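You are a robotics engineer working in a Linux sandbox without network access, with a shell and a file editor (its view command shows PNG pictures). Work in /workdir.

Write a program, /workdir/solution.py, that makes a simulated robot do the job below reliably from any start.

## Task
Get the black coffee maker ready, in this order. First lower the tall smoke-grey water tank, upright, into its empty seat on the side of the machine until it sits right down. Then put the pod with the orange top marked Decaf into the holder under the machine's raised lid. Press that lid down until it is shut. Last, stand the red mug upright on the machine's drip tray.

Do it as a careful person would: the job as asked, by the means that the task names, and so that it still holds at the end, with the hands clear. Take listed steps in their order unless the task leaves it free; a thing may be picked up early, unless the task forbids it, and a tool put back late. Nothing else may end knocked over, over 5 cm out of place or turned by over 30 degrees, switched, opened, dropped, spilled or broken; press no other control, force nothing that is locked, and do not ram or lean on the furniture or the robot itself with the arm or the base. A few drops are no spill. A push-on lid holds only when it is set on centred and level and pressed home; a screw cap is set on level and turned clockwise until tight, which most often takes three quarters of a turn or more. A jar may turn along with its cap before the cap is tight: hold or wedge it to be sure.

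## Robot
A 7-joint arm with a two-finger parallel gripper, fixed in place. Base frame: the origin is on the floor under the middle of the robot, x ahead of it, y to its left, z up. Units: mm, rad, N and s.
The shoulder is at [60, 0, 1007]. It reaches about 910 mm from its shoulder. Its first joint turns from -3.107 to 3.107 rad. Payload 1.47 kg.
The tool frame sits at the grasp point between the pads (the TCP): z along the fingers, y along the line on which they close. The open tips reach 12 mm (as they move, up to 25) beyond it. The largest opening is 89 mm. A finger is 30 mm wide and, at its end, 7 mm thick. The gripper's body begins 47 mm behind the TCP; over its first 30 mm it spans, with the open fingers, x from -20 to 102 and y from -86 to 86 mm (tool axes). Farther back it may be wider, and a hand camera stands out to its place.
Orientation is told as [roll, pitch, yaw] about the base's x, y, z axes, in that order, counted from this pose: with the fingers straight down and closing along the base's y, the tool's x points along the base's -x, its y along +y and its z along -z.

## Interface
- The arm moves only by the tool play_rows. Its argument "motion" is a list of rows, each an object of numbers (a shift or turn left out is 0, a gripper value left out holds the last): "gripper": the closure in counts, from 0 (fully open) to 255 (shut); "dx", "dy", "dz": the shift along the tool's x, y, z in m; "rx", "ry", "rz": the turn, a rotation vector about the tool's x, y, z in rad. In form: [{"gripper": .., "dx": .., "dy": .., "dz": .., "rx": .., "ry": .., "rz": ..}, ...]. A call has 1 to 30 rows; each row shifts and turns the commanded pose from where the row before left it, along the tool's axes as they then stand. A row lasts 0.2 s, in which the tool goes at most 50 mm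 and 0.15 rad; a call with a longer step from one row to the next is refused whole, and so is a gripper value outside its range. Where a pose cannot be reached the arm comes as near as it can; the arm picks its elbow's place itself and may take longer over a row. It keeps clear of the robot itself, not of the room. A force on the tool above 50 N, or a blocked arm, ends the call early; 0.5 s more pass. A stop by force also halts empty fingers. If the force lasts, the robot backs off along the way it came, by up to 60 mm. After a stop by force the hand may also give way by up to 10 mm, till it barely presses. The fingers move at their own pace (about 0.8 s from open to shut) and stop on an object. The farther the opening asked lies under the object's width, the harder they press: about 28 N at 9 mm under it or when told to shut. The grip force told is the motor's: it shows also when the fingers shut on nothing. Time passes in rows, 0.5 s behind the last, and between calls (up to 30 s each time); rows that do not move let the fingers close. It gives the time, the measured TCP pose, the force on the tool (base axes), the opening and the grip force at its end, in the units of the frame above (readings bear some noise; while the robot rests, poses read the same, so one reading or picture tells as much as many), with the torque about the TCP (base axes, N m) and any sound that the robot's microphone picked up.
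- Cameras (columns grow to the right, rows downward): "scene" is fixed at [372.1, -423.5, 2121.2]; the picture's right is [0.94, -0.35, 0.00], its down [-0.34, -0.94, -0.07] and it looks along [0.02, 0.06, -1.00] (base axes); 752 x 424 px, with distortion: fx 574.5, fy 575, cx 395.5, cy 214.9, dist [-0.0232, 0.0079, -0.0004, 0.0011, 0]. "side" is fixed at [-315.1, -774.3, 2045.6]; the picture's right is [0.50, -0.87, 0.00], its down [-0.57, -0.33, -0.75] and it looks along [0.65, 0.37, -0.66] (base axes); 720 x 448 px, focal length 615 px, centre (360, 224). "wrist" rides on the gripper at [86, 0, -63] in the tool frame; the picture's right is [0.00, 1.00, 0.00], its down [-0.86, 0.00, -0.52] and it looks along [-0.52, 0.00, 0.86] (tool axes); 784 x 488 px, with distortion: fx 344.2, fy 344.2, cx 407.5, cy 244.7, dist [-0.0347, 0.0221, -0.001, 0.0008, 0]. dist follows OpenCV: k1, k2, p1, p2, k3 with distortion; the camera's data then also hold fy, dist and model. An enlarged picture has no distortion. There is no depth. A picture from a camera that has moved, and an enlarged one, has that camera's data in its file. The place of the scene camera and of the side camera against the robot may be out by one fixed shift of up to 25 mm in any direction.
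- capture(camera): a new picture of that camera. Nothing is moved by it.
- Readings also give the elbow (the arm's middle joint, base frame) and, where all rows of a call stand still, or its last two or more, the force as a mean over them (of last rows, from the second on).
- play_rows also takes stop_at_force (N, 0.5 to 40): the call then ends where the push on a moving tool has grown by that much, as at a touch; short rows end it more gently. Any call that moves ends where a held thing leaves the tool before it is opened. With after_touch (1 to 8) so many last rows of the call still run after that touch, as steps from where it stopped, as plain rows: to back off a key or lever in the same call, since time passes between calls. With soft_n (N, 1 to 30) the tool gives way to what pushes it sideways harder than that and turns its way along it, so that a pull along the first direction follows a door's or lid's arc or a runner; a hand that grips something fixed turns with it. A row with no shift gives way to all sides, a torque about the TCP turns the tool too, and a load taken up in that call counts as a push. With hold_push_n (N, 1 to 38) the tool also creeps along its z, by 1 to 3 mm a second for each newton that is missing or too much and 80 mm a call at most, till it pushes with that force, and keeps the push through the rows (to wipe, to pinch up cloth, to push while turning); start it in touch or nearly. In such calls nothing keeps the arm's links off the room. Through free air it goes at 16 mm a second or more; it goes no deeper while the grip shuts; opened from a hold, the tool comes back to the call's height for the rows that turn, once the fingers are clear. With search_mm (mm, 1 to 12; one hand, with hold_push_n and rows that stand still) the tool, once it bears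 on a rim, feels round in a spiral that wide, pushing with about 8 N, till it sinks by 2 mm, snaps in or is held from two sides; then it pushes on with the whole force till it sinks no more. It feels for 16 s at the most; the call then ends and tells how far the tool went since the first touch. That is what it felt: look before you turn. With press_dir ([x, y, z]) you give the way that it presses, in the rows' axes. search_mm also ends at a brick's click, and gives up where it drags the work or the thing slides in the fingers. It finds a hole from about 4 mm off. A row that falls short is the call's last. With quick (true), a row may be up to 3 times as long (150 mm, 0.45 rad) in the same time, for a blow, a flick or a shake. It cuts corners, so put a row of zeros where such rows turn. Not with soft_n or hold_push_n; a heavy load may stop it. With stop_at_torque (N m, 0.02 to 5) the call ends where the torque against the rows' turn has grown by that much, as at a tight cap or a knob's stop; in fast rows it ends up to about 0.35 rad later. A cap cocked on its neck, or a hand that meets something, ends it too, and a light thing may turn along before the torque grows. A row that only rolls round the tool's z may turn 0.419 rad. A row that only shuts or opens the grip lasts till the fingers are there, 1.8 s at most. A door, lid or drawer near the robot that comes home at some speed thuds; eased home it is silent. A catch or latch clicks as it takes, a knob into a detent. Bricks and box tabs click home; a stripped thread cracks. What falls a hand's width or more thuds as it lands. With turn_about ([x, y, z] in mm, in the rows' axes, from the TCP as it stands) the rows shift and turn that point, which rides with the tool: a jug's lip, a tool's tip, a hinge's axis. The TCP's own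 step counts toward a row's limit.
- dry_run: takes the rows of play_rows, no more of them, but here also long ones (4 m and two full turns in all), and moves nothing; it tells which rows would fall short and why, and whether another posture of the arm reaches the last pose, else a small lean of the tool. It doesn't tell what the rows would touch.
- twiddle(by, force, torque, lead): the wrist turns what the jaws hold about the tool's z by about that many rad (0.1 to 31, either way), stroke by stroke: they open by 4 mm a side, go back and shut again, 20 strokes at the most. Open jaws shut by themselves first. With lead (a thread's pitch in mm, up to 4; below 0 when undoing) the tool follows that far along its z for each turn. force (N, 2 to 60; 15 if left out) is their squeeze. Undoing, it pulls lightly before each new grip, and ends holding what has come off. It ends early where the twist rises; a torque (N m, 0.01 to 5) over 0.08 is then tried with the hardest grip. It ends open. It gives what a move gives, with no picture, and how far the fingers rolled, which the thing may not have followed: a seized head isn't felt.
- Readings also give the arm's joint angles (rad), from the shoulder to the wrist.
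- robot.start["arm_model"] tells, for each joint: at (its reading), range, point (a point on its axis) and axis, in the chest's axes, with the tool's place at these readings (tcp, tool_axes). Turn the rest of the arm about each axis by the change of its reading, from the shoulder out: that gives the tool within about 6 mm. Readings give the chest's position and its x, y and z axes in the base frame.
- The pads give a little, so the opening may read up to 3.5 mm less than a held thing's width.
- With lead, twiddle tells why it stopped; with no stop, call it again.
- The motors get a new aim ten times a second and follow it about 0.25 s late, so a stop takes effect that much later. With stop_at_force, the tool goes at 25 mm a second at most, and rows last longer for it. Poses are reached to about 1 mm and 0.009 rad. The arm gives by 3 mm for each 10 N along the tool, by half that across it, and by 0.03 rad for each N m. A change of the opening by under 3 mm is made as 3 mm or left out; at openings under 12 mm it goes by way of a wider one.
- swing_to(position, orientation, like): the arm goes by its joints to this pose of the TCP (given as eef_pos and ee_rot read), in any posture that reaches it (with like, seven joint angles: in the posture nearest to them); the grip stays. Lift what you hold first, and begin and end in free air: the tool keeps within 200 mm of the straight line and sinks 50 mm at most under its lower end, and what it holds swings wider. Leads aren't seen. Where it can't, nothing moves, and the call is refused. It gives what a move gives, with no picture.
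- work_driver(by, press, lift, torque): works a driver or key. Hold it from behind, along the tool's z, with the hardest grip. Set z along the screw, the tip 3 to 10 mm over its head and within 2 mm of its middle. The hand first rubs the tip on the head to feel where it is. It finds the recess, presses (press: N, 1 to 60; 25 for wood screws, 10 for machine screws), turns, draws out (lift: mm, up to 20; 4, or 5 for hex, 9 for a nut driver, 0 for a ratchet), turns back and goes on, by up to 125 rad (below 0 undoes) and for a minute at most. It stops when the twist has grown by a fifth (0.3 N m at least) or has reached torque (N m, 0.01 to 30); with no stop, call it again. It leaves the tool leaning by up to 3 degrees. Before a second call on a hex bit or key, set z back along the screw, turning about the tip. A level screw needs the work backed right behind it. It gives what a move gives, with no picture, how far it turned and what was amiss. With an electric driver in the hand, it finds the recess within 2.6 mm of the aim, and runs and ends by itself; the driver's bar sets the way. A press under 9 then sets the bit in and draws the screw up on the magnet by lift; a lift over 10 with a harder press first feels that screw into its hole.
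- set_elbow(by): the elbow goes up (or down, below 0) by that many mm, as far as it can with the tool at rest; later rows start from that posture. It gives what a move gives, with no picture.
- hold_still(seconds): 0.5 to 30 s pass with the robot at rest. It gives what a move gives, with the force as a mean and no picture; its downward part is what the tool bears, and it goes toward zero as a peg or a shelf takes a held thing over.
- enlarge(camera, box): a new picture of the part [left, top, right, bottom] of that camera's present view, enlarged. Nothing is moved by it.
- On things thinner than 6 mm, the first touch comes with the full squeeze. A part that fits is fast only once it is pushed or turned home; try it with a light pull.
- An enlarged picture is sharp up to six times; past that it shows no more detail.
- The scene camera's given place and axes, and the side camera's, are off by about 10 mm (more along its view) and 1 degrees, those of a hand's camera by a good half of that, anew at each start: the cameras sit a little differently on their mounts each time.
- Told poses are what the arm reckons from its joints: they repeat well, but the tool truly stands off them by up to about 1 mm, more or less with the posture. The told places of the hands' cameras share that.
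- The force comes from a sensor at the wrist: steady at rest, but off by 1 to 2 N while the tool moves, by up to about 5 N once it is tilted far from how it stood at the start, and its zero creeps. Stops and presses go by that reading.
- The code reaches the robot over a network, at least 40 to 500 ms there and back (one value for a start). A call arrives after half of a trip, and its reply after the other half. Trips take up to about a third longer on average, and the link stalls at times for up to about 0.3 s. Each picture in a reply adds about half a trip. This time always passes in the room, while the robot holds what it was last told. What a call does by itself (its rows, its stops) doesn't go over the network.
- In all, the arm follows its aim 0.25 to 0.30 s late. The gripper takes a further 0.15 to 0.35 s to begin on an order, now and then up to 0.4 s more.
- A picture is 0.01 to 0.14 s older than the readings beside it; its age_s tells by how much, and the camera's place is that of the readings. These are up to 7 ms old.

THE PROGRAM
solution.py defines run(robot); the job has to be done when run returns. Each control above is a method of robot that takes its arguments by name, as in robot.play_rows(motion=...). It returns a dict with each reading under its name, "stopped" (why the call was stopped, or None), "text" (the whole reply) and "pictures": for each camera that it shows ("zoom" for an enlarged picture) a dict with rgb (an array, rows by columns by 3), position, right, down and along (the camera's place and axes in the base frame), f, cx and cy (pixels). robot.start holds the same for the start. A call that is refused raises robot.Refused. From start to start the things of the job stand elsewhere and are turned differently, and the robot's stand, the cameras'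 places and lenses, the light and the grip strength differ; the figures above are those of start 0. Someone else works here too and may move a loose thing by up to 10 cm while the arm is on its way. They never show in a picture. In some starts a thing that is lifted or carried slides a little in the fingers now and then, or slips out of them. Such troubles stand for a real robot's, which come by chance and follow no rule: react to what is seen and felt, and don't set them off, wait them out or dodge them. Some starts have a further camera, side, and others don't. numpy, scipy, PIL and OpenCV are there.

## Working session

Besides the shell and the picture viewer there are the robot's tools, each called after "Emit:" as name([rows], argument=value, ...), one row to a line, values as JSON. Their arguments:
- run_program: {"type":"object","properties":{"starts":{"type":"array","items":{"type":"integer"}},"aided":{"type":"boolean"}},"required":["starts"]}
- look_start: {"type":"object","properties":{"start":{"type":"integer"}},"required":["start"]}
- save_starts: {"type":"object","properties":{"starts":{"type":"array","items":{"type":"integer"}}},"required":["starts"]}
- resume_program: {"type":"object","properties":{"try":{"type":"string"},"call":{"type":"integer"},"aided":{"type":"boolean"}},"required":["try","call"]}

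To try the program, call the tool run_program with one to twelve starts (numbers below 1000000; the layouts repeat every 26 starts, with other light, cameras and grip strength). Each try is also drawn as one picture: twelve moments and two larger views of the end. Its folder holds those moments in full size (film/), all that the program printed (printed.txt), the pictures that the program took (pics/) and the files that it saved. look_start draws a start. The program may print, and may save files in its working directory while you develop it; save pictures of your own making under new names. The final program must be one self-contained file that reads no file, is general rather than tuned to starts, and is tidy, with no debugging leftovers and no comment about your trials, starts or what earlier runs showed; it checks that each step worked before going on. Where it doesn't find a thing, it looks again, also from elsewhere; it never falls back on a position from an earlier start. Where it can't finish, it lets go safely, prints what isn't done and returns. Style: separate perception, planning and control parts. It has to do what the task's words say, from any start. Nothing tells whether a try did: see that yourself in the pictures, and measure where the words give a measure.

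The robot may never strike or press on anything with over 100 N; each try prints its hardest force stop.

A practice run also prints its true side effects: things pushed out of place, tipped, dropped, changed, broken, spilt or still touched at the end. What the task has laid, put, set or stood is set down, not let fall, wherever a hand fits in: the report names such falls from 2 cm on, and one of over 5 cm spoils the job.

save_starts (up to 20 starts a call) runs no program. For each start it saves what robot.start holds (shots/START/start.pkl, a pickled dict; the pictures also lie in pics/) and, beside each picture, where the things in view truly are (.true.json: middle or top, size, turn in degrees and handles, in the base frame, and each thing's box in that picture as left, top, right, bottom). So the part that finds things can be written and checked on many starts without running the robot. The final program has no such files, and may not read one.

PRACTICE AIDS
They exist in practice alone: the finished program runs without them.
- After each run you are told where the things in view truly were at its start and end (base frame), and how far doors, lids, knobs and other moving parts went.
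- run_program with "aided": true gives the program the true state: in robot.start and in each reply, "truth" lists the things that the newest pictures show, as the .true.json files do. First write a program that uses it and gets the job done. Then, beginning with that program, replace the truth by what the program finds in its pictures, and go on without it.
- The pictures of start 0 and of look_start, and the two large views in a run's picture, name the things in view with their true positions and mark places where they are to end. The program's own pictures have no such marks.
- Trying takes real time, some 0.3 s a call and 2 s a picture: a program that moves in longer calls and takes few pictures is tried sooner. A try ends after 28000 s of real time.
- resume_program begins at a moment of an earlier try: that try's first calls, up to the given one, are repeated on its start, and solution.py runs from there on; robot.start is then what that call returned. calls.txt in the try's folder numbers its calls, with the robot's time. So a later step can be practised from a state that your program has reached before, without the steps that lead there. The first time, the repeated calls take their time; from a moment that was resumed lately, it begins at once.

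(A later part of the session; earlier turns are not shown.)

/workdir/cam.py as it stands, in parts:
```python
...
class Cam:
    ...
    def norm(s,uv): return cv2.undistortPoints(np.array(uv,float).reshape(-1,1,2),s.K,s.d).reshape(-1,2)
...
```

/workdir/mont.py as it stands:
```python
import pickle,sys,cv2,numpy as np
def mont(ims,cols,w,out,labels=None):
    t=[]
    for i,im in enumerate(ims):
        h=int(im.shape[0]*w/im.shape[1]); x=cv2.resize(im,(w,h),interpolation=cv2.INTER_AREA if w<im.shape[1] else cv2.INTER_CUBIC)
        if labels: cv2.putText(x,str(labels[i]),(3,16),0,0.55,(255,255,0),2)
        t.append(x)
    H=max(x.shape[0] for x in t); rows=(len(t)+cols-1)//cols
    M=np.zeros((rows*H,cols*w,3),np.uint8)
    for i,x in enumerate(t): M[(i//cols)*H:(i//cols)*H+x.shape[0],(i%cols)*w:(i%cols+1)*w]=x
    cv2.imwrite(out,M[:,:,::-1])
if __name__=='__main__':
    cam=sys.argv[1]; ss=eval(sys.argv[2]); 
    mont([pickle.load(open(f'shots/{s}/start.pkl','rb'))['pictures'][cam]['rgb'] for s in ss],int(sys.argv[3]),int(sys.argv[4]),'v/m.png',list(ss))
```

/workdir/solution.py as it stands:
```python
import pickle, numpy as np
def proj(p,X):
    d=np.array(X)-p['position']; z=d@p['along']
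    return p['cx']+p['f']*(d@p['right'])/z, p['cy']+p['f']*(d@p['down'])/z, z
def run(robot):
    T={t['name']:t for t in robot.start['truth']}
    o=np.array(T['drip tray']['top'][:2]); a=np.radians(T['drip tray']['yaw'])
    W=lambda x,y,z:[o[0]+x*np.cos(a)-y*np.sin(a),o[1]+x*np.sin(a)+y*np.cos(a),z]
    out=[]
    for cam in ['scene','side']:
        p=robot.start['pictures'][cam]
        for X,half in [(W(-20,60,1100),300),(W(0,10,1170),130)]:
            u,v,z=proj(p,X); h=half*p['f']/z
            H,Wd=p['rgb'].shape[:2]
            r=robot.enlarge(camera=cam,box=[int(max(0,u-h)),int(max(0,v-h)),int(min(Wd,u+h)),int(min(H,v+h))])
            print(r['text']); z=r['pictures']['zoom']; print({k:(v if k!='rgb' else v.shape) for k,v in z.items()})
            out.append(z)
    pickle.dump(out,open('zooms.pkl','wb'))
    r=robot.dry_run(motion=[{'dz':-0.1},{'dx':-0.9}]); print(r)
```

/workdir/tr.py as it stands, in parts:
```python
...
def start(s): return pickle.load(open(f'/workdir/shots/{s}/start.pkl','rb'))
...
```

View /workdir/v/m1.png

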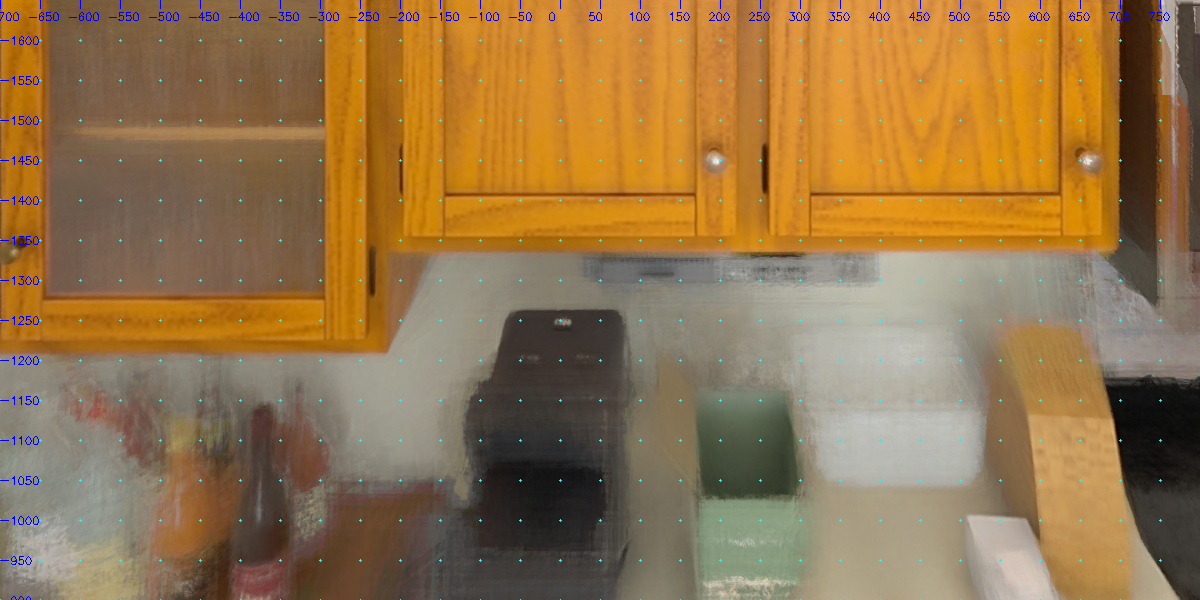

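```bash
cd /workdir; cat > lib0.py <<'E'
import pickle, numpy as np
from scipy.spatial.transform import Rotation as Rot
R0=np.diag([-1.,1,-1])
def rpy2R(r): return Rot.from_euler('xyz',r).as_matrix()@R0
def R2rpy(R): return Rot.from_matrix(R@R0).as_euler('xyz')
def rot(ax,deg): return Rot.from_euler(ax,deg,degrees=True).as_matrix()
DH=[(0,0,0),(0,-np.pi/2,0),(0,np.pi/2,293),(52.5,np.pi/2,0),(77.5,np.pi/2,342.5),(0,np.pi/2,0),(76,-np.pi/2,97)]
LIM=np.array([[-3.05433, 3.05433], [-2.02458, 2.05949], [-3.05433, 3.05433], [-0.05236, 3.15905], [-3.05433, 3.05433], [-1.65806, 3.10669], [-3.05433, 3.05433]])
def frames(q,sh=(60,0,1007)):
    T=np.eye(4);T[:3,3]=sh;out=[]
    q=list(q);q[3]=np.pi-q[3]
    for (a,al,d),t in zip(DH,q):
        ca,sa,c,s=np.cos(al),np.sin(al),np.cos(t),np.sin(t)
        T=T@np.array([[c,-s,0,a],[s*ca,c*ca,-sa,-sa*d],[s*sa,c*sa,ca,ca*d],[0,0,0,1]]);out.append(T)
    return out
def ik(p,R,q,pref=None):
    q=np.array(q,float)
    for it in range(80):
        F=frames(q);t=F[6][:3,3]+150*F[6][:3,2]
        e=np.r_[(p-t)/300,Rot.from_matrix(R@F[6][:3,:3].T).as_rotvec()]
        Z=np.array([f[:3,2] for f in F]);Z[3]*=-1
        J=np.r_[np.cross(Z,t-np.array([f[:3,3] for f in F])).T/300,Z.T]
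        P=J.T@np.linalg.inv(J@J.T+1e-3*np.eye(6));d=P@e
        if pref is not None and it<50: d+=.2*(np.eye(7)-P@J)@(pref-q)
        elif np.abs(e).max()<2e-4: break
        q=np.clip(q+d/max(1,np.abs(d).max()/.3),LIM[:,0]+.03,LIM[:,1]-.03)
    return q,np.abs(e).max()*300
def tool(az,down,roll=0):
    """z along azimuth az, 'down' degrees under the level; roll 0: camera above"""
    a,d=np.radians([az,down]);z=np.array([np.cos(a)*np.cos(d),np.sin(a)*np.cos(d),-np.sin(d)])
    x=np.array([np.cos(a)*np.sin(d),np.sin(a)*np.sin(d),np.cos(d)])
    return np.c_[x,np.cross(z,x),z]@rot('z',roll)
class Bot:
    def __init__(s,robot,o,a):
        s.r=robot;s.o=np.array([o[0],o[1],0.]);s.a=a;s.M=Rot.from_euler('z',a).as_matrix();s.take(robot.start);s.pics=[];s.g=0
    def take(s,r):
        s.last=r;s.p=s.M.T@(np.array(r['eef_pos'])-s.o);s.R=s.M.T@rpy2R(r['ee_rot']);s.q=np.array(r['joint angles']);s.f=s.M.T@np.array(r['force']);return r
    def info(s,tag=''):
        r=s.last;print(tag,'t',r['t'],'p',s.p.round(1),'f',s.f.round(1),'tq',(s.M.T@r['wrist_torque']).round(2),'w',r['gripper_width'],r['grasp_force'],'q',s.q.round(2),r['stopped'],{k:v for k,v in r.items() if 'sound' in k or 'hear' in k})
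    def swing(s,p,R,roll7=0):
        pw=s.M@p+s.o;Rw=s.M@R;w=pw-247*Rw[:,2];pref=np.array([np.arctan2(w[1],w[0]-60),-.3,0,1.8,0,.8,roll7])
        q,e=ik(pw,Rw,pref,pref)
        print('ik',q.round(2),round(e,2))
        s.take(s.r.swing_to(position=pw.tolist(),orientation=R2rpy(Rw).tolist(),like=q.tolist()));s.info('swing')
    def go(s,p,R=None,step=40,turn=.12,**kw):
        R=s.R if R is None else R;p=np.array(p,float)
        rv=Rot.from_matrix(s.R.T@R).as_rotvec();n=int(max(1,np.ceil(np.linalg.norm(p-s.p)/step),np.ceil(np.linalg.norm(rv)/turn)))
        rows=[];d=(p-s.p)/n
        for i in range(n):
            Ri=s.R@Rot.from_rotvec(rv*i/n).as_matrix();rows.append(dict(zip(['dx','dy','dz','rx','ry','rz'],map(float,np.r_[Ri.T@d/1000,rv/n]))))
        for i in range(0,n,30):
            s.take(s.r.play_rows(motion=rows[i:i+30],**kw))
            if s.last['stopped']: break
        s.info('go');return s.last
    def grip(s,c):
        s.take(s.r.play_rows(motion=[{'gripper':c}]));s.info('grip')
    def snap(s,cam='wrist',tag=''):
        p=s.r.capture(camera=cam)['pictures'][cam];s.keep(p,cam,tag);return p
    def keep(s,p,cam,tag):
        s.pics.append(dict(p,cam=cam,tag=tag,tp=s.p,tR=s.R,o=s.o,a=s.a,w=s.last['gripper_width']));pickle.dump(s.pics,open('pics.pkl','wb'))
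    def zoom(s,cam,X,half,tag=''):
        p=s.r.start['pictures'][cam] if cam in s.r.start['pictures'] and cam!='wrist' else s.r.capture(camera=cam)['pictures'][cam]
        d=s.M@X+s.o-p['position'];z=d@p['along'];u=p['cx']+p['f']*(d@p['right'])/z;v=p['cy']+p['f']*(d@p['down'])/z;h=half*p['f']/z;H,W=p['rgb'].shape[:2]
        try: s.keep(s.r.enlarge(camera=cam,box=[int(max(0,u-h)),int(max(0,v-h)),int(min(W,u+h)),int(min(H,v+h))])['pictures']['zoom'],cam+'_zoom',tag)
        except s.r.Refused as e: print(e)
    def look(s,c,X,roll=0):
        d=np.array(X,float)-c;az=np.degrees(np.arctan2(d[1],d[0]));dn=np.degrees(np.arctan2(-d[2],np.hypot(d[0],d[1])))
        R=tool(az,dn,roll)@rot('y',31);return c-R@[86,0,-63],R
def frame_from_truth(robot):
    T={t['name']:t for t in robot.start['truth']}
    return np.array(T['drip tray']['top'][:2]),np.radians(T['drip tray']['yaw'])
E
cat > e1.py <<'E'
def run(robot):
    b=Bot(robot,*frame_from_truth(robot))
    b.go([0,-400,1300])
    b.swing(*b.look(np.array([0,-380,1420]),[0,0,1100]));b.snap()
    print(b.last['text'])
    V=[([150,-250,1420],[30,0,1100]),([200,-200,1250],[0,20,1130]),([30,-230,1250],[0,0,1150]),([40,-280,1130],[0,0,1060]),([0,-300,1400],[0,0,1100]),([-100,-150,1450],[-60,60,1100]),([-260,-100,1400],[-90,100,1100]),([-340,0,1330],[-90,100,1100]),([-360,0,1180],[-90,120,1050]),([-330,-250,1250],[-100,-20,1050]),([-120,-300,1380],[-110,-50,1100])]
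    for c,X in V:
        b.go(*b.look(np.array(c),X));print(b.last['pictures'].keys());b.snap()
        b.zoom('side',b.p-60*b.R[:,2],170)
E
cat lib0.py e1.py > solution.py
python3 - <<'E'
exec(open('/workdir/solution.py').read())
b=Bot.__new__(Bot)
for c,X in [([150,-250,1420],[30,0,1100]),([200,-200,1250],[0,20,1130]),([30,-230,1250],[0,0,1150]),([40,-280,1130],[0,0,1060]),([0,-300,1400],[0,0,1100]),([-100,-150,1450],[-60,60,1100]),([-260,-100,1400],[-90,100,1100]),([-340,0,1330],[-90,100,1100]),([-360,0,1180],[-90,120,1050]),([-330,-250,1250],[-100,-20,1050]),([-120,-300,1380],[-110,-50,1100])]:
    p,R=b.look(np.array(c),X);pw=p+[330,465,0];w=pw-247*R[:,2];pref=np.array([np.arctan2(w[1],w[0]-60),-.3,0,1.8,0,.8,0])
    q,e=ik(pw,R,pref,pref);print(p.round(),R[:,2].round(2),q.round(2),round(e,1))
E
```

```text
[ 136. -220. 1319.] [-0.41  0.86 -0.31] [-0.2   0.19  0.25  1.28  1.22  1.99 -1.6 ] 0.0
[ 149. -144. 1175.] [-0.66  0.73  0.16] [-0.31  0.64  0.7   1.45  1.19  1.9  -1.91] 0.0
[  20. -157. 1173.] [-0.13  0.98  0.13] [ 1.93 -1.64 -1.19  2.66 -0.1   0.24 -1.12] 0.0
[  28. -195. 1066.] [-0.14  0.95  0.29] [ 1.68 -1.93 -1.64  2.74 -0.14  0.43 -1.5 ] 0.0
[   0. -260. 1301.] [ 0.    0.97 -0.24] [ 0.88 -0.9  -0.5   2.26  0.84  1.13 -1.3 ] 0.0
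[ -97. -134. 1345.] [ 0.17  0.87 -0.46] [ 1.19 -0.87 -0.15  2.17  0.28  0.8  -0.43] 0.0
[-238.  -74. 1299.] [ 0.62  0.73 -0.31] [ 1.12 -0.91  0.41  2.33 -0.59  0.69  0.97] 0.0
[-295.   18. 1235.] [ 0.92  0.37 -0.17] [ 2.12 -0.03  0.05  1.84 -1.35  1.74  1.85] 0.0
[-293.   30. 1103.] [0.91 0.4  0.13] [ 0.19 -1.7   1.39  2.24  0.06  0.68  1.37] 0.0
[-286. -206. 1163.] [ 0.71  0.71 -0.01] [ 1.79 -1.33  0.64  2.89 -0.96  1.15  1.6 ] 0.0
[-119. -265. 1279.] [ 0.04  0.95 -0.3 ] [ 0.78 -1.3  -0.28  2.52  0.74  1.1  -1.01] 0.0
```

```bash
cd /workdir; sed -i 's/    b.go(\[0,-400,1300\])/    b.go([-53,-600,1300])/' e1.py; cat lib0.py e1.py > solution.py
```

```text
(no output)
```

Emit:
run_program(starts=[21], aided=true)

```text
start 21: the program ran to its end; ended at 29 s after 36 calls; force stops 0; side effects: none; picture: runs/005_start21/film.png
truly, at the start (base frame, mm): water tank middle [270.0, 540.0, 1040.0], turned 0.0 degrees; water tank seat top [262.0, 772.0, 935.0], turned 0.0 degrees; coffee pod middle [534.0, 501.0, 936.0], turned -172.0 degrees; pod holder top [380.0, 615.0, 1130.0], turned 0.0 degrees; pod lid middle [380.0, 637.0, 1240.0], turned to 61.9 degrees (shut 0.0, open 75.0); mug middle [657.0, 487.0, 963.0], turned 160.0 degrees; drip tray top [380.0, 615.0, 935.0], turned 0.0 degrees
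truly, at the end (base frame, mm): water tank middle [270.0, 540.0, 1040.0], turned 0.0 degrees; water tank seat top [262.0, 772.0, 935.0], turned 0.0 degrees; coffee pod middle [534.0, 501.0, 936.0], turned -172.0 degrees; pod holder top [380.0, 615.0, 1130.0], turned 0.0 degrees; pod lid middle [380.0, 637.0, 1240.0], turned to 61.9 degrees (shut 0.0, open 75.0); mug middle [657.0, 487.0, 963.0], turned 160.0 degrees; drip tray top [380.0, 615.0, 935.0], turned 0.0 degrees; small cup button middle [345.0, 755.0, 1212.0], slid to -0.0 (shut 0.0, open 2.0); large cup button middle [415.0, 755.0, 1212.0], slid to -0.0 (shut 0.0, open 2.0)
truly, parts that move: pod lid turns from 0 (shut) to 75 (open) degrees: 61.9 at the start, 61.9 to 61.9 on the way, 61.9 at the end; large cup button slides from 0 (shut) to 2 (open) mm: -0 at the start, -0 to -0 on the way, -0 at the end; small cup button slides from 0 (shut) to 2 (open) mm: -0 at the start, -0 to -0 on the way, -0 at the end; coffee maker power button slides from 0 (shut) to 2 (open) mm: -0 at the start, -0 to -0 on the way, -0 at the end; radio power button slides from 0 (shut) to 2 (open) mm: -0 at the start, -0 to -0 on the way, -0 at the end; coffee drawer slides from 0 (shut) to 444 (open) mm: 0 at the start, 0 to 0 on the way, 0 at the end
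go t 1.0 p [ -53.1 -599.8 1299.8] f [-0.1 -0.2 -0.7] tq [ 0.03 -0.02  0.  ] w 88.8 0.0 q [ 0.94 -0.46 -0.46  1.38 -0.24  2.17 -2.76] None {}
ik [ 0.84 -0.59 -0.42  2.11  1.16  1.09 -1.47] 0.0
swing t 6.9 p [ 3.0000e-01 -3.3210e+02  1.3248e+03] f [ 0.5 -0.7 -0.4] tq [0.08 0.02 0.08] w 88.8 0.1 q [ 0.12 -0.   -0.02  1.62 -1.73 -1.47  1.54] None {}
t: 6.9
eef_pos: [380.3, 282.9, 1324.8]
ee_rot: [-0.011, 1.41, -1.583]
force: [0.5, -0.7, -0.4]
wrist_torque: [0.08, 0.02, 0.08]
gripper_width: 88.8
grasp_force: 0.1
joint angles: [0.122, -0.002, -0.024, 1.616, -1.728, -1.466, 1.545]
elbow: [112.0, 5.2, 1300.0]
chest position: [-0.0, -0.0, 1007.2]
chest axes: [[1.0, 0.0, 0.0], [0.0, 1.0, 0.0], [0.0, 0.0, 1.0]]
go t 8.6 p [  59.6 -281.8 1322.3] f [ 1.3 -0.6 -0.4] tq [0.08 0.04 0.16] w 88.8 0.0 q [ 0.22  0.61  0.02  0.62 -1.81 -1.61  1.9 ] None {}
dict_keys([])
go t 9.8 p [  64.9 -271.9 1310.7] f [ 1.  -0.7 -0.5] tq [0.09 0.04 0.09] w 88.8 0.1 q [ 0.24  0.72  0.02  0.49 -1.78 -1.62  1.92] None {}
dict_keys([])
go t 12.2 p [  19.8 -156.5 1172.5] f [ 0.2 -0.8 -0.7] tq [0.1  0.03 0.03] w 88.8 0.1 q [ 0.27  0.45  0.27  1.84 -1.29 -1.31  0.77] None {}
dict_keys([])
go t 14.0 p [  28.4 -195.5 1067.4] f [-0.5 -0.6 -1.4] tq [ 0.19  0.06 -0.07] w 88.8 0.1 q [ 0.15  0.75  0.37  1.95 -1.29 -1.5   0.39] None {}
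dict_keys([])
go t 16.6 p [ 4.0000e-01 -2.6040e+02  1.3018e+03] f [ 0.7 -0.6 -0.4] tq [0.08 0.03 0.1 ] w 88.8 0.0 q [ 0.03  0.06  0.27  1.54 -1.84 -1.28  1.62] None {}
dict_keys([])
go t 18.7 p [ -97.1 -133.1 1344. ] f [ 0.8 -0.6 -0.3] tq [0.08 0.06 0.13] w 88.8 0.0 q [ 0.57  0.2   0.52  0.87 -2.89 -1.06  2.78] None {}
dict_keys([])
go t 22.6 p [-184.   -97.5 1316.5] f [-0.2 -0.6 -0.5] tq [ 0.11 -0.03  0.01] w 88.8 0.0 q [ 2.86  0.42 -1.97  1.32 -2.67 -0.76  3.08] None {}
dict_keys([])
go t 23.9 p [-183.5  -97.6 1316.6] f [ 0.  -0.8 -0.5] tq [ 0.11 -0.02  0.04] w 88.8 0.0 q [ 2.86  0.42 -1.96  1.32 -2.67 -0.76  3.08] None {}
dict_keys([])
go t 25.1 p [-183.5  -97.6 1316.5] f [ 0.1 -0.7 -0.6] tq [ 0.13 -0.02  0.04] w 88.8 0.1 q [ 2.86  0.42 -1.96  1.32 -2.67 -0.76  3.08] None {}
dict_keys([])
go t 26.3 p [-183.5  -97.6 1316.5] f [ 0.  -0.8 -0.5] tq [ 0.12 -0.02  0.04] w 88.8 0.0 q [ 2.86  0.42 -1.96  1.32 -2.67 -0.76  3.08] None {}
dict_keys([])
go t 28.4 p [-119.4 -264.9 1279.2] f [ 0.5 -0.5  0. ] tq [0.04 0.04 0.09] w 88.8 0.1 q [ 2.86  0.44 -2.66  2.02 -1.66 -1.38  1.58] None {}
dict_keys([])
```

View /workdir/runs/005_start21/film.png

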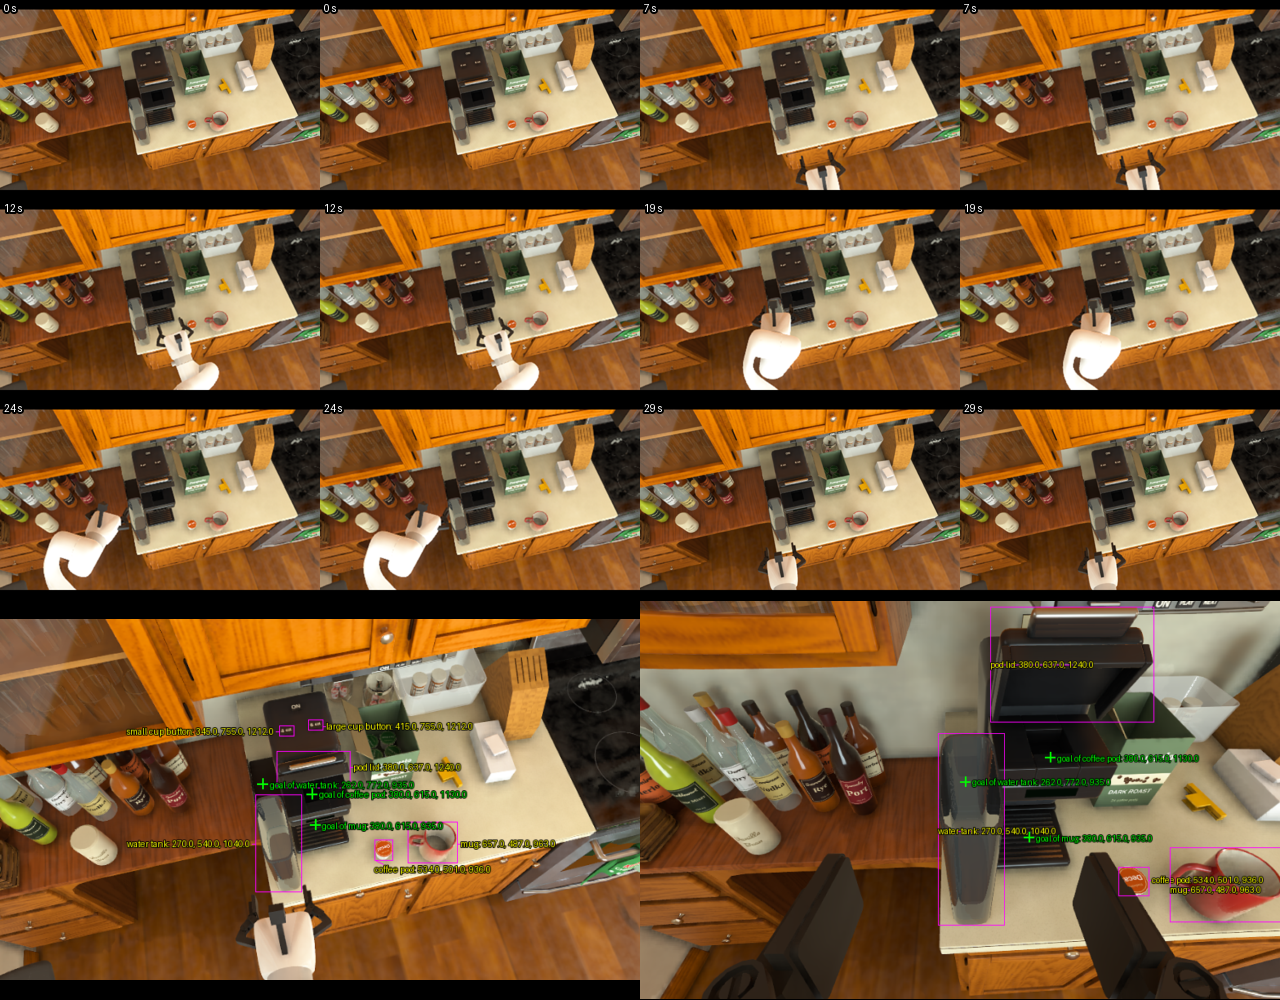

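```bash
cd /workdir; cat runs/005_start21/calls.txt | head -8 | cut -c1-400; python3 -c "
from mont import *
a=pickle.load(open('runs/005_start21/pics.pkl','rb'))
print([(i,z['cam']) for i,z in enumerate(a)])
g=lambda x:(255*(x/255.)**0.7).astype(np.uint8)
I=[0,5,7,11,13,21,2,6,12]
mont([g(a[i]['rgb']) for i in I],3,660,'v/m.png',I)"
```

```text
1 1.0 s play_rows
2 6.9 s swing_to
3 7.0 s capture
4 8.6 s play_rows
5 8.7 s capture
6 8.9 s enlarge
7 9.8 s play_rows
8 9.9 s capture
[(0, 'wrist'), (1, 'wrist'), (2, 'side_zoom'), (3, 'wrist'), (4, 'side_zoom'), (5, 'wrist'), (6, 'side_zoom'), (7, 'wrist'), (8, 'side_zoom'), (9, 'wrist'), (10, 'side_zoom'), (11, 'wrist'), (12, 'side_zoom'), (13, 'wrist'), (14, 'side_zoom'), (15, 'wrist'), (16, 'side_zoom'), (17, 'wrist'), (18, 'side_zoom'), (19, 'wrist'), (20, 'side_zoom'), (21, 'wrist'), (22, 'side_zoom')]
```

View /workdir/v/m.png

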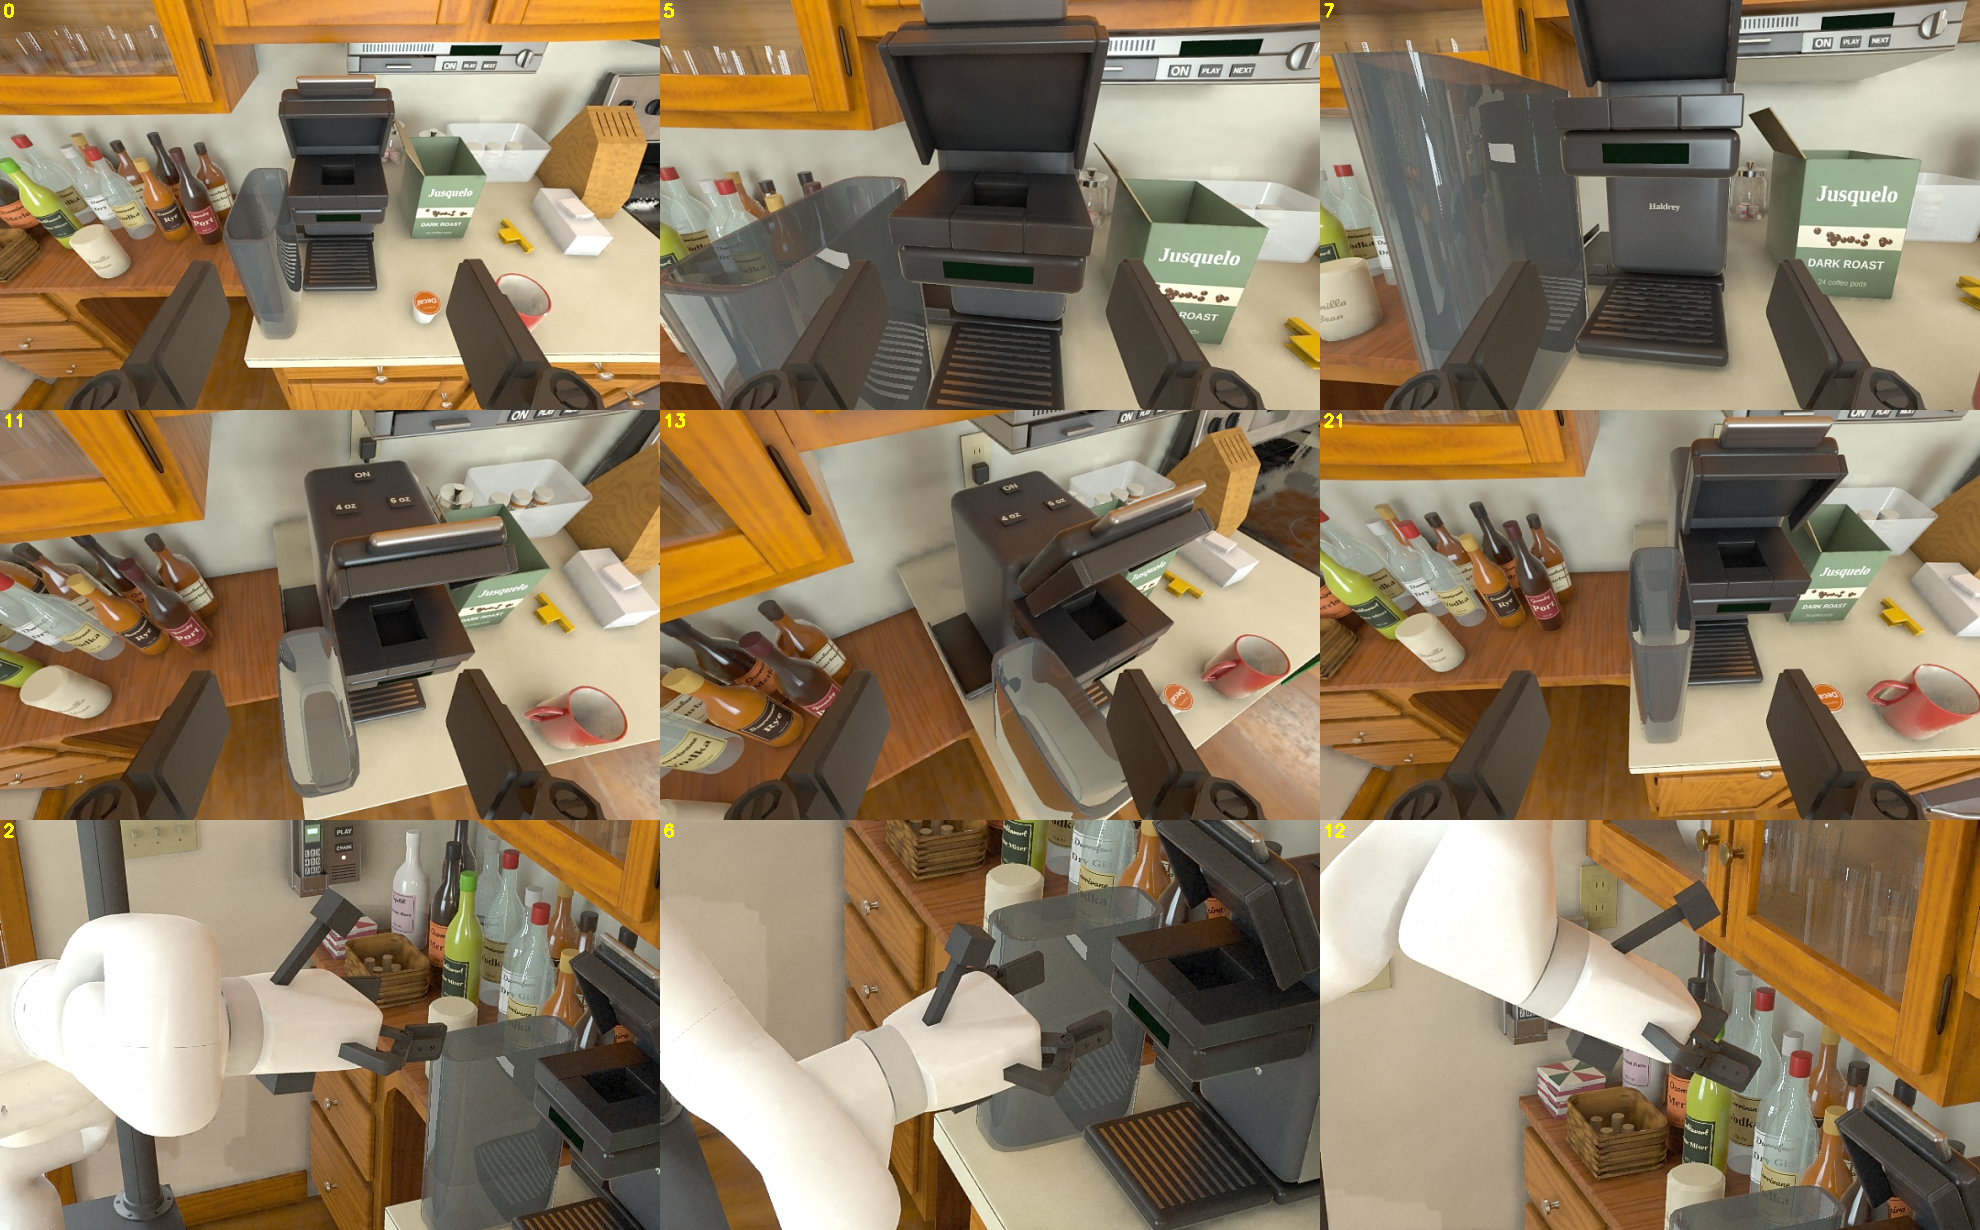

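```bash
cd /workdir; cat > e1.py <<'E'
def run(robot):
    b=Bot(robot,*frame_from_truth(robot))
    def sw(q):
        F=frames(q)[6];p=F[:3,3]+150*F[:3,2]
        try:
            b.take(robot.swing_to(position=p.tolist(),orientation=R2rpy(F[:3,:3]).tolist(),like=list(q)))
            print('asked',q,p.round(),'got',b.q.round(2),b.last['t'],b.last['stopped'])
        except robot.Refused as e: print('asked',q,'refused',e)
    for q in [[0.84,-0.59,-0.42,2.11,1.16,1.09,-1.47],[0,-.3,0,1.8,0,1.0,0],[0.84,-0.59,-0.42,2.11,1.16,1.09,-1.47],[0.5,-.4,-.5,1.8,0,1.0,0],[-0.5,-.4,.5,1.8,0,1.0,0],[0,0,0,1.8,0,.2,0],[0,0,0,1.8,0,.2,2.8],[0,0,0,1.8,0,1.3,-2.8],[0,.3,0,1.8,0,-.5,0],[0,.3,0,1.8,2.9,.5,-2.9]]:
        sw(q)
    for by in [-60,60,60]:
        b.take(robot.set_elbow(by=by));print(b.q.round(2),b.last['elbow'],b.last['t'])
    sw([0,-.3,0,1.8,0,1.0,0])
    for i in range(3):
        b.take(robot.play_rows(motion=[{'dy':0.0}]*5));print(b.q.round(2))
    for d in [.02,-.02,-.02,.02]:
        b.take(robot.play_rows(motion=[{'dy':d}]*8));print(b.q.round(2),b.p.round(1))
    sw([0.5,-.4,-.5,1.8,0,1.0,0])
    for d in [.02,-.02,-.02,.02]:
        b.take(robot.play_rows(motion=[{'dy':d}]*8));print(b.q.round(2),b.p.round(1))
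E
cat lib0.py e1.py > solution.py
```

```text
(no output)
```

Emit:
run_program(starts=[21], aided=true)

```text
start 21: the program ran to its end; ended at 74 s after 26 calls; force stops 0; side effects: none; picture: runs/006_start21/film.png
truly, at the start (base frame, mm): water tank middle [270.0, 540.0, 1040.0], turned 0.0 degrees; water tank seat top [262.0, 772.0, 935.0], turned 0.0 degrees; coffee pod middle [534.0, 501.0, 936.0], turned -172.0 degrees; pod holder top [380.0, 615.0, 1130.0], turned 0.0 degrees; pod lid middle [380.0, 637.0, 1240.0], turned to 61.9 degrees (shut 0.0, open 75.0); mug middle [657.0, 487.0, 963.0], turned 160.0 degrees; drip tray top [380.0, 615.0, 935.0], turned 0.0 degrees
truly, at the end (base frame, mm): water tank middle [270.0, 540.0, 1040.0], turned 0.0 degrees; water tank seat top [262.0, 772.0, 935.0], turned 0.0 degrees; coffee pod middle [534.0, 501.0, 936.0], turned -172.0 degrees; pod holder top [380.0, 615.0, 1130.0], turned 0.0 degrees; pod lid middle [380.0, 637.0, 1240.0], turned to 61.9 degrees (shut 0.0, open 75.0); mug middle [657.0, 487.0, 963.0], turned 160.0 degrees; drip tray top [380.0, 615.0, 935.0], turned 0.0 degrees
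truly, parts that move: pod lid turns from 0 (shut) to 75 (open) degrees: 61.9 at the start, 61.9 to 61.9 on the way, 61.9 at the end
asked [0.84, -0.59, -0.42, 2.11, 1.16, 1.09, -1.47] [ 382.  282. 1324.] got [ 0.22  0.   -0.13  1.62 -1.72 -1.47  1.54] 5.7 None
asked [0, -0.3, 0, 1.8, 0, 1.0, 0] [ 568.   -0. 1252.] got [ 0.01 -0.3  -0.01  1.8  -0.    1.    0.  ] 9.3 None
asked [0.84, -0.59, -0.42, 2.11, 1.16, 1.09, -1.47] [ 382.  282. 1324.] got [ 0.82 -0.59 -0.41  2.11  1.17  1.1  -1.47] 11.8 None
asked [0.5, -0.4, -0.5, 1.8, 0, 1.0, 0] [ 556.  -34. 1274.] got [ 0.49 -0.4  -0.49  1.8   0.    1.   -0.  ] 14.4 None
asked [-0.5, -0.4, 0.5, 1.8, 0, 1.0, 0] [ 556.   34. 1274.] got [-0.49 -0.4   0.49  1.8   0.    1.   -0.  ] 16.4 None
asked [0, 0, 0, 1.8, 0, 0.2, 0] [ 720.   -0. 1264.] got [-0.11  0.    0.11  1.8   0.    0.2  -0.  ] 18.1 None
asked [0, 0, 0, 1.8, 0, 0.2, 2.8] [ 720.   -0. 1264.] got [-0.09  0.    0.09  1.8   0.01  0.21  2.79] 22.1 None
asked [0, 0, 0, 1.8, 0, 1.3, -2.8] [ 550.   -0. 1054.] got [-0.08  0.    0.08  1.8   0.    1.3  -2.8 ] 29.2 None
asked [0, 0.3, 0, 1.8, 0, -0.5, 0] [ 781.   -0. 1234.] got [ 0.82  0.73 -1.44  1.64 -0.72 -0.71  1.39] 34.7 None
asked [0, 0.3, 0, 1.8, 2.9, 0.5, -2.9] [ 775.   12. 1081.] got [ 0.05  0.3  -0.05  1.8   2.9   0.5  -2.89] 40.4 None
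[ 1.09  0.76 -1.32  1.87  2.8   0.7  -2.09] [202.0, 165.0, 1210.0] 42.4
[ 0.61  0.37 -0.68  1.82  2.84  0.56 -2.62] [197.1, 55.9, 1265.1] 43.9
[ 0.21  0.31 -0.23  1.8   2.88  0.52 -2.82] [197.0, 16.9, 1271.1] 45.2
asked [0, -0.3, 0, 1.8, 0, 1.0, 0] [ 568.   -0. 1252.] got [-0.01 -0.3   0.01  1.8   0.01  1.   -0.01] 49.3 None
[-0.01 -0.3   0.01  1.8   0.01  1.   -0.01]
[-0.01 -0.3   0.01  1.8   0.01  1.   -0.01]
[-0.01 -0.3   0.01  1.8   0.01  1.   -0.01]
[-0.08 -0.2  -0.27  1.68  0.19  1.06 -0.4 ] [ 188.5 -775.5 1251.8]
[-0.01 -0.3   0.01  1.8   0.01  1.   -0.  ] [ 188.1 -615.1 1250.9]
[ 0.05 -0.2   0.29  1.69 -0.17  1.04  0.39] [ 188.2 -455.5 1251.1]
[-0.01 -0.3   0.01  1.8   0.01  1.   -0.01] [ 188.3 -615.1 1251.3]
asked [0.5, -0.4, -0.5, 1.8, 0, 1.0, 0] [ 556.  -34. 1274.] got [ 0.49 -0.4  -0.49  1.8   0.01  1.   -0.  ] 64.6 None
[ 0.56 -0.28 -0.92  1.68  0.22  1.06 -0.42] [ 181.  -806.  1244.7]
[ 0.47 -0.39 -0.48  1.8   0.02  1.   -0.01] [ 175.1 -649.4 1274.8]
[ 0.48 -0.31 -0.18  1.69 -0.09  1.04  0.34] [ 170.1 -491.8 1304.2]
[ 0.47 -0.39 -0.48  1.8   0.02  1.   -0.02] [ 175.8 -649.6 1274.7]
```

```bash
cd /workdir; cat > t1.py <<'E'
from lib0 import *
def tcp(q): F=frames(q)[6];return F[:3,3]+150*F[:3,2],F[:3,:3]
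for q0,sg,got in [([-0.01,-0.3,0.01,1.8,0.01,1.,-0.01],1,[-0.08,-0.2,-0.27,1.68,0.19,1.06,-0.4]),([0.49,-0.4,-0.49,1.8,0.01,1.,0],1,[0.56,-0.28,-0.92,1.68,0.22,1.06,-0.42]),([0.49,-0.4,-0.49,1.8,0.01,1.,0],-1,[0.48,-0.31,-0.18,1.69,-0.09,1.04,0.34])]:
    p,R=tcp(q0);q=q0
    for i in range(1,17): q,e=ik(p+R[:,1]*10*i*sg,R,q)
    print(q.round(2),got)
for a,b in [([0.94,-0.46,-0.46,1.38,-0.24,2.17,-2.76],[0.84,-0.59,-0.42,2.11,1.16,1.09,-1.47]),([0.94,-0.46,-0.46,1.38,-0.24,2.17,-2.76],[0.12,0,-0.02,1.62,-1.73,-1.47,1.54]),([0,0,0,1.8,0,1.3,-2.8],[0,.3,0,1.8,0,-.5,0]),([0,0,0,1.8,0,1.3,-2.8],[0.82,0.73,-1.44,1.64,-0.72,-0.71,1.39]),([0.82,0.73,-1.44,1.64,-0.72,-0.71,1.39],[0.05,0.3,-0.05,1.8,2.9,0.5,-2.89])]:
    P=np.array([tcp(np.array(a)+(np.array(b)-a)*t)[0] for t in np.linspace(0,1,30)]);d=P[-1]-P[0];d/=np.linalg.norm(d)
    print(np.linalg.norm(np.cross(P-P[0],d),axis=1).max().round(),(min(P[0,2],P[-1,2])-P[:,2].min()).round())
E
python3 t1.py
```

```text
[-0.07 -0.2  -0.27  1.69  0.19  1.05 -0.41] [-0.08, -0.2, -0.27, 1.68, 0.19, 1.06, -0.4]
[ 0.56 -0.29 -0.91  1.69  0.22  1.05 -0.42] [0.56, -0.28, -0.92, 1.68, 0.22, 1.06, -0.42]
[ 0.52 -0.31 -0.2   1.69 -0.1   1.04  0.35] [0.48, -0.31, -0.18, 1.69, -0.09, 1.04, 0.34]
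42.0 17.0
331.0 0.0
64.0 0.0
199.0 11.0
253.0 83.0
```

```bash
cd /workdir; cat > e1.py <<'E'
def tcp(q): F=frames(q)[6];return F[:3,3]+150*F[:3,2],F[:3,:3]
def run(robot):
    b=Bot(robot,*frame_from_truth(robot));rng=np.random.default_rng(int(b.o[0]));log=[]
    n=0
    while n<70:
        sc=[.3,.7,1.2,2][n%4]
        q=np.clip(b.q+rng.uniform(-1,1,7)*sc,LIM[:,0]+.1,LIM[:,1]-.1)
        P=np.array([tcp(b.q+(q-b.q)*t)[0] for t in np.linspace(0,1,12)]);p,R=tcp(q)
        if P[:,2].min()<1080 or p[2]>1500 or p[1]>250 or p[0]<300 or R[2,2]>.3 or abs(q[1])>1.3 or abs(q[0])>2 or abs(q[2])>2: continue
        d=P[-1]-P[0];d/=np.linalg.norm(d);q0=b.q;t0=b.last['t'];n+=1
        dev,sink=np.linalg.norm(np.cross(P-P[0],d),axis=1).max().round(),(min(P[0,2],P[-1,2])-P[:,2].min()).round()
        try:
            b.take(robot.swing_to(position=p.tolist(),orientation=R2rpy(R).tolist(),like=q.tolist()));e=np.abs(b.q-q).max()
            log.append((sc,round(float(e),2),round(b.last['t']-t0,1),round(float(np.abs(b.q-q0).max()),1)))
            if e>.15: print(sc,'from',q0.round(2),'asked',q.round(2),'got',b.q.round(2),dev,sink,b.last['stopped'])
        except robot.Refused as e: print(sc,'from',q0.round(2),'asked',q.round(2),dev,sink,'refused',e)
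    print(log)
E
cat lib0.py e1.py > solution.py
```

```text
(no output)
```

Emit:
run_program(starts=[21], aided=true)

```text
start 21: the program ran to its end; ended at 127 s after 70 calls; force stops 0; side effects: none; picture: runs/007_start21/film.png
truly, at the start (base frame, mm): water tank middle [270.0, 540.0, 1040.0], turned 0.0 degrees; water tank seat top [262.0, 772.0, 935.0], turned 0.0 degrees; coffee pod middle [534.0, 501.0, 936.0], turned -172.0 degrees; pod holder top [380.0, 615.0, 1130.0], turned 0.0 degrees; pod lid middle [380.0, 637.0, 1240.0], turned to 61.9 degrees (shut 0.0, open 75.0); mug middle [657.0, 487.0, 963.0], turned 160.0 degrees; drip tray top [380.0, 615.0, 935.0], turned 0.0 degrees
truly, at the end (base frame, mm): water tank middle [270.0, 540.0, 1040.0], turned 0.0 degrees; water tank seat top [262.0, 772.0, 935.0], turned 0.0 degrees; coffee pod middle [534.0, 501.0, 936.0], turned -172.0 degrees; pod holder top [380.0, 615.0, 1130.0], turned 0.0 degrees; pod lid middle [380.0, 637.0, 1240.0], turned to 61.9 degrees (shut 0.0, open 75.0); mug middle [657.0, 487.0, 963.0], turned 160.0 degrees; drip tray top [380.0, 615.0, 935.0], turned 0.0 degrees
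truly, parts that move: pod lid turns from 0 (shut) to 75 (open) degrees: 61.9 at the start, 61.9 to 61.9 on the way, 61.9 at the end
0.0 None
1.2 from [-0.64  0.08  0.49  1.14  0.7   1.58  1.86] asked [-0.79  0.94  0.38  0.12  0.67  2.21  1.06] got [-0.82  0.65  0.17  0.62  0.8   2.07  0.87] 42.0 0.0 None
2 from [-0.82  0.65  0.17  0.62  0.8   2.07  0.87] asked [ 0.92  0.73 -1.34  1.05  1.14  3.01  2.49] 103.0 67.0 refused it found no way there; nothing moved
0.7 from [-0.8   0.42  0.01  0.73  0.51  2.01  0.8 ] asked [-0.13  0.91  0.45  0.64  0.99  1.45  1.06] 72.0 0.0 refused it found no way there; nothing moved
1.2 from [-0.8   0.42  0.01  0.73  0.51  2.01  0.8 ] asked [-1.26  1.12  0.48  0.05  0.8   2.66  1.78] got [-1.24  0.73  0.01  0.67  0.89  2.54  1.35] 21.0 0.0 None
0.3 from [ 0.51  0.85  0.5   0.72 -0.44  2.89  2.29] asked [ 0.74  0.7   0.4   0.98 -0.67  2.99  2.49] 1.0 0.0 refused it found no way there; nothing moved
0.7 from [ 0.51  0.85  0.5   0.72 -0.44  2.89  2.29] asked [ 0.1   0.84  0.92  1.07 -0.46  2.96  2.62] 5.0 3.0 refused it found no way there; nothing moved
2 from [ 0.66  0.55  0.96  0.22 -1.18  2.72  2.19] asked [-0.54  0.59  1.58  1.3  -1.82  2.79  2.95] got [-0.38  0.32  1.07  1.29 -1.43  2.52  2.98] 36.0 12.0 None
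[(0.3, 0.0, 1.1, 0.2), (0.7, 0.0, 1.5, 0.6), (1.2, 0.03, 2.3, 1.1), (2, 0.13, 1.8, 0.8), (0.3, 0.03, 1.4, 0.3), (0.7, 0.17, 1.4, 0.5), (1.2, 0.0, 2.1, 1.1), (2, 0.02, 3.8, 1.9), (0.3, 0.01, 1.9, 0.3), (0.7, 0.13, 1.7, 0.7), (1.2, 0.08, 3.0, 1.1), (2, 2.73, 3.3, 2.0), (0.3, 0.01, 1.1, 0.3), (0.7, 0.03, 1.1, 0.2), (1.2, 0.09, 2.1, 1.1), (2, 0.02, 2.3, 1.3), (0.3, 0.03, 1.9, 0.3), (0.7, 0.03, 2.3, 0.6), (1.2, 0.03, 2.2, 1.1), (2, 0.03, 1.7, 0.7), (0.3, 0.03, 1.2, 0.3), (0.7, 0.02, 1.6, 0.6), (1.2, 0.03, 1.6, 0.7), (2, 0.06, 2.9, 1.8), (0.3, 0.03, 1.2, 0.2), (0.7, 0.13, 1.8, 0.8), (1.2, 0.04, 2.1, 1.1), (2, 0.03, 3.1, 1.2), (0.3, 0.07, 1.1, 0.2), (0.7, 0.01, 2.0, 0.3), (1.2, 0.11, 2.1, 1.1), (2, 2.05, 5.5, 3.3), (0.3, 0.25, 1.3, 0.3), (0.7, 0.01, 1.6, 0.7), (1.2, 0.06, 2.8, 1.1), (2, 0.01, 3.5, 1.6), (0.3, 0.06, 1.9, 0.3), (0.7, 0.08, 2.3, 0.6), (1.2, 0.01, 2.8, 1.0), (2, 0.11, 2.8, 1.7), (0.3, 0.65, 1.9, 0.9), (1.2, 0.01, 2.3, 1.2), (0.3, 0.02, 1.3, 0.3), (0.7, 0.04, 1.7, 0.6), (0.3, 0.14, 1.5, 0.1), (0.7, 0.72, 2.4, 0.7), (2, 0.68, 2.2, 1.1), (0.3, 0.06, 1.9, 0.3), (0.7, 0.12, 1.8, 0.6), (1.2, 0.49, 2.0, 1.0), (0.3, 0.01, 1.3, 0.3), (1.2, 0.63, 1.7, 0.5), (2, 0.01, 2.9, 1.7), (1.2, 0.09, 1.9, 0.7), (2, 0.51, 2.1, 1.1), (0.3, 0.08, 1.1, 0.3), (0.7, 0.07, 1.6, 0.7), (1.2, 0.01, 2.1, 1.1), (2, 0.1, 3.7, 1.8), (0.3, 0.05, 1.9, 0.3), (0.7, 0.1, 2.4, 0.6)]
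```

```bash
cd /workdir; head -8 runs/007_start21/printed.txt | cut -c1-260
```

```text
0.7 from [ 0.9   0.21 -1.34  1.44  1.8  -0.2  -2.93] asked [ 1.16  0.09 -1.95  1.67  2.02 -0.13 -2.95] got [ 1.06  0.15 -1.89  1.72  1.9  -0.08 -2.78] 14.0 0.0 None
2 from [-1.74  0.01  1.63  2.06 -0.46 -0.28 -1.71] asked [-0.32  1.21 -0.34  0.68 -1.02 -1.41 -2.88] got [-1.02  0.69  0.89  1.65  1.58  0.98 -0.14] 313.0 0.0 None
2 from [-0.75  0.54  1.26  0.5   2.76 -1.43 -1.48] asked [-0.99  1.27  1.87  1.6   2.95 -0.44 -0.25] got [-0.23 -0.08  0.26  2.1   1.87  1.15  1.79] 99.0 31.0 None
0.3 from [-0.23 -0.08  0.26  2.1   1.87  1.15  1.79] asked [-0.46  0.05  0.51  1.87  1.73  1.39  1.78] got [-0.22  0.04  0.26  1.88  1.74  1.4   1.78] 5.0 0.0 None
0.3 from [ 0.26  0.66  0.41  0.29 -0.87  2.35  2.92] asked [ 0.49  0.7   0.11  0.06 -1.06  2.11  2.66] got [ 0.74  0.36 -0.52  0.71 -0.6   1.85  2.81] 10.0 0.0 None
0.7 from [ 0.74  0.36 -0.52  0.71 -0.6   1.85  2.81] asked [ 1.17  0.69 -1.15  0.7  -0.58  1.25  2.9 ] 32.0 0.0 refused it found no way there; nothing moved
2 from [-0.41  0.51 -0.35  0.06 -0.09  2.34  2.95] asked [ 0.57  1.09 -0.94  0.39  1.17  3.01  2.95] 99.0 0.0 refused it found no way there; nothing moved
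1.2 from [-0.16  0.69 -0.96  0.6   0.34  2.27  2.96] asked [-0.26  1.2  -1.5   0.05 -0.74  2.96  2.83] 87.0 0.0 refused it found no way there; nothing moved
```

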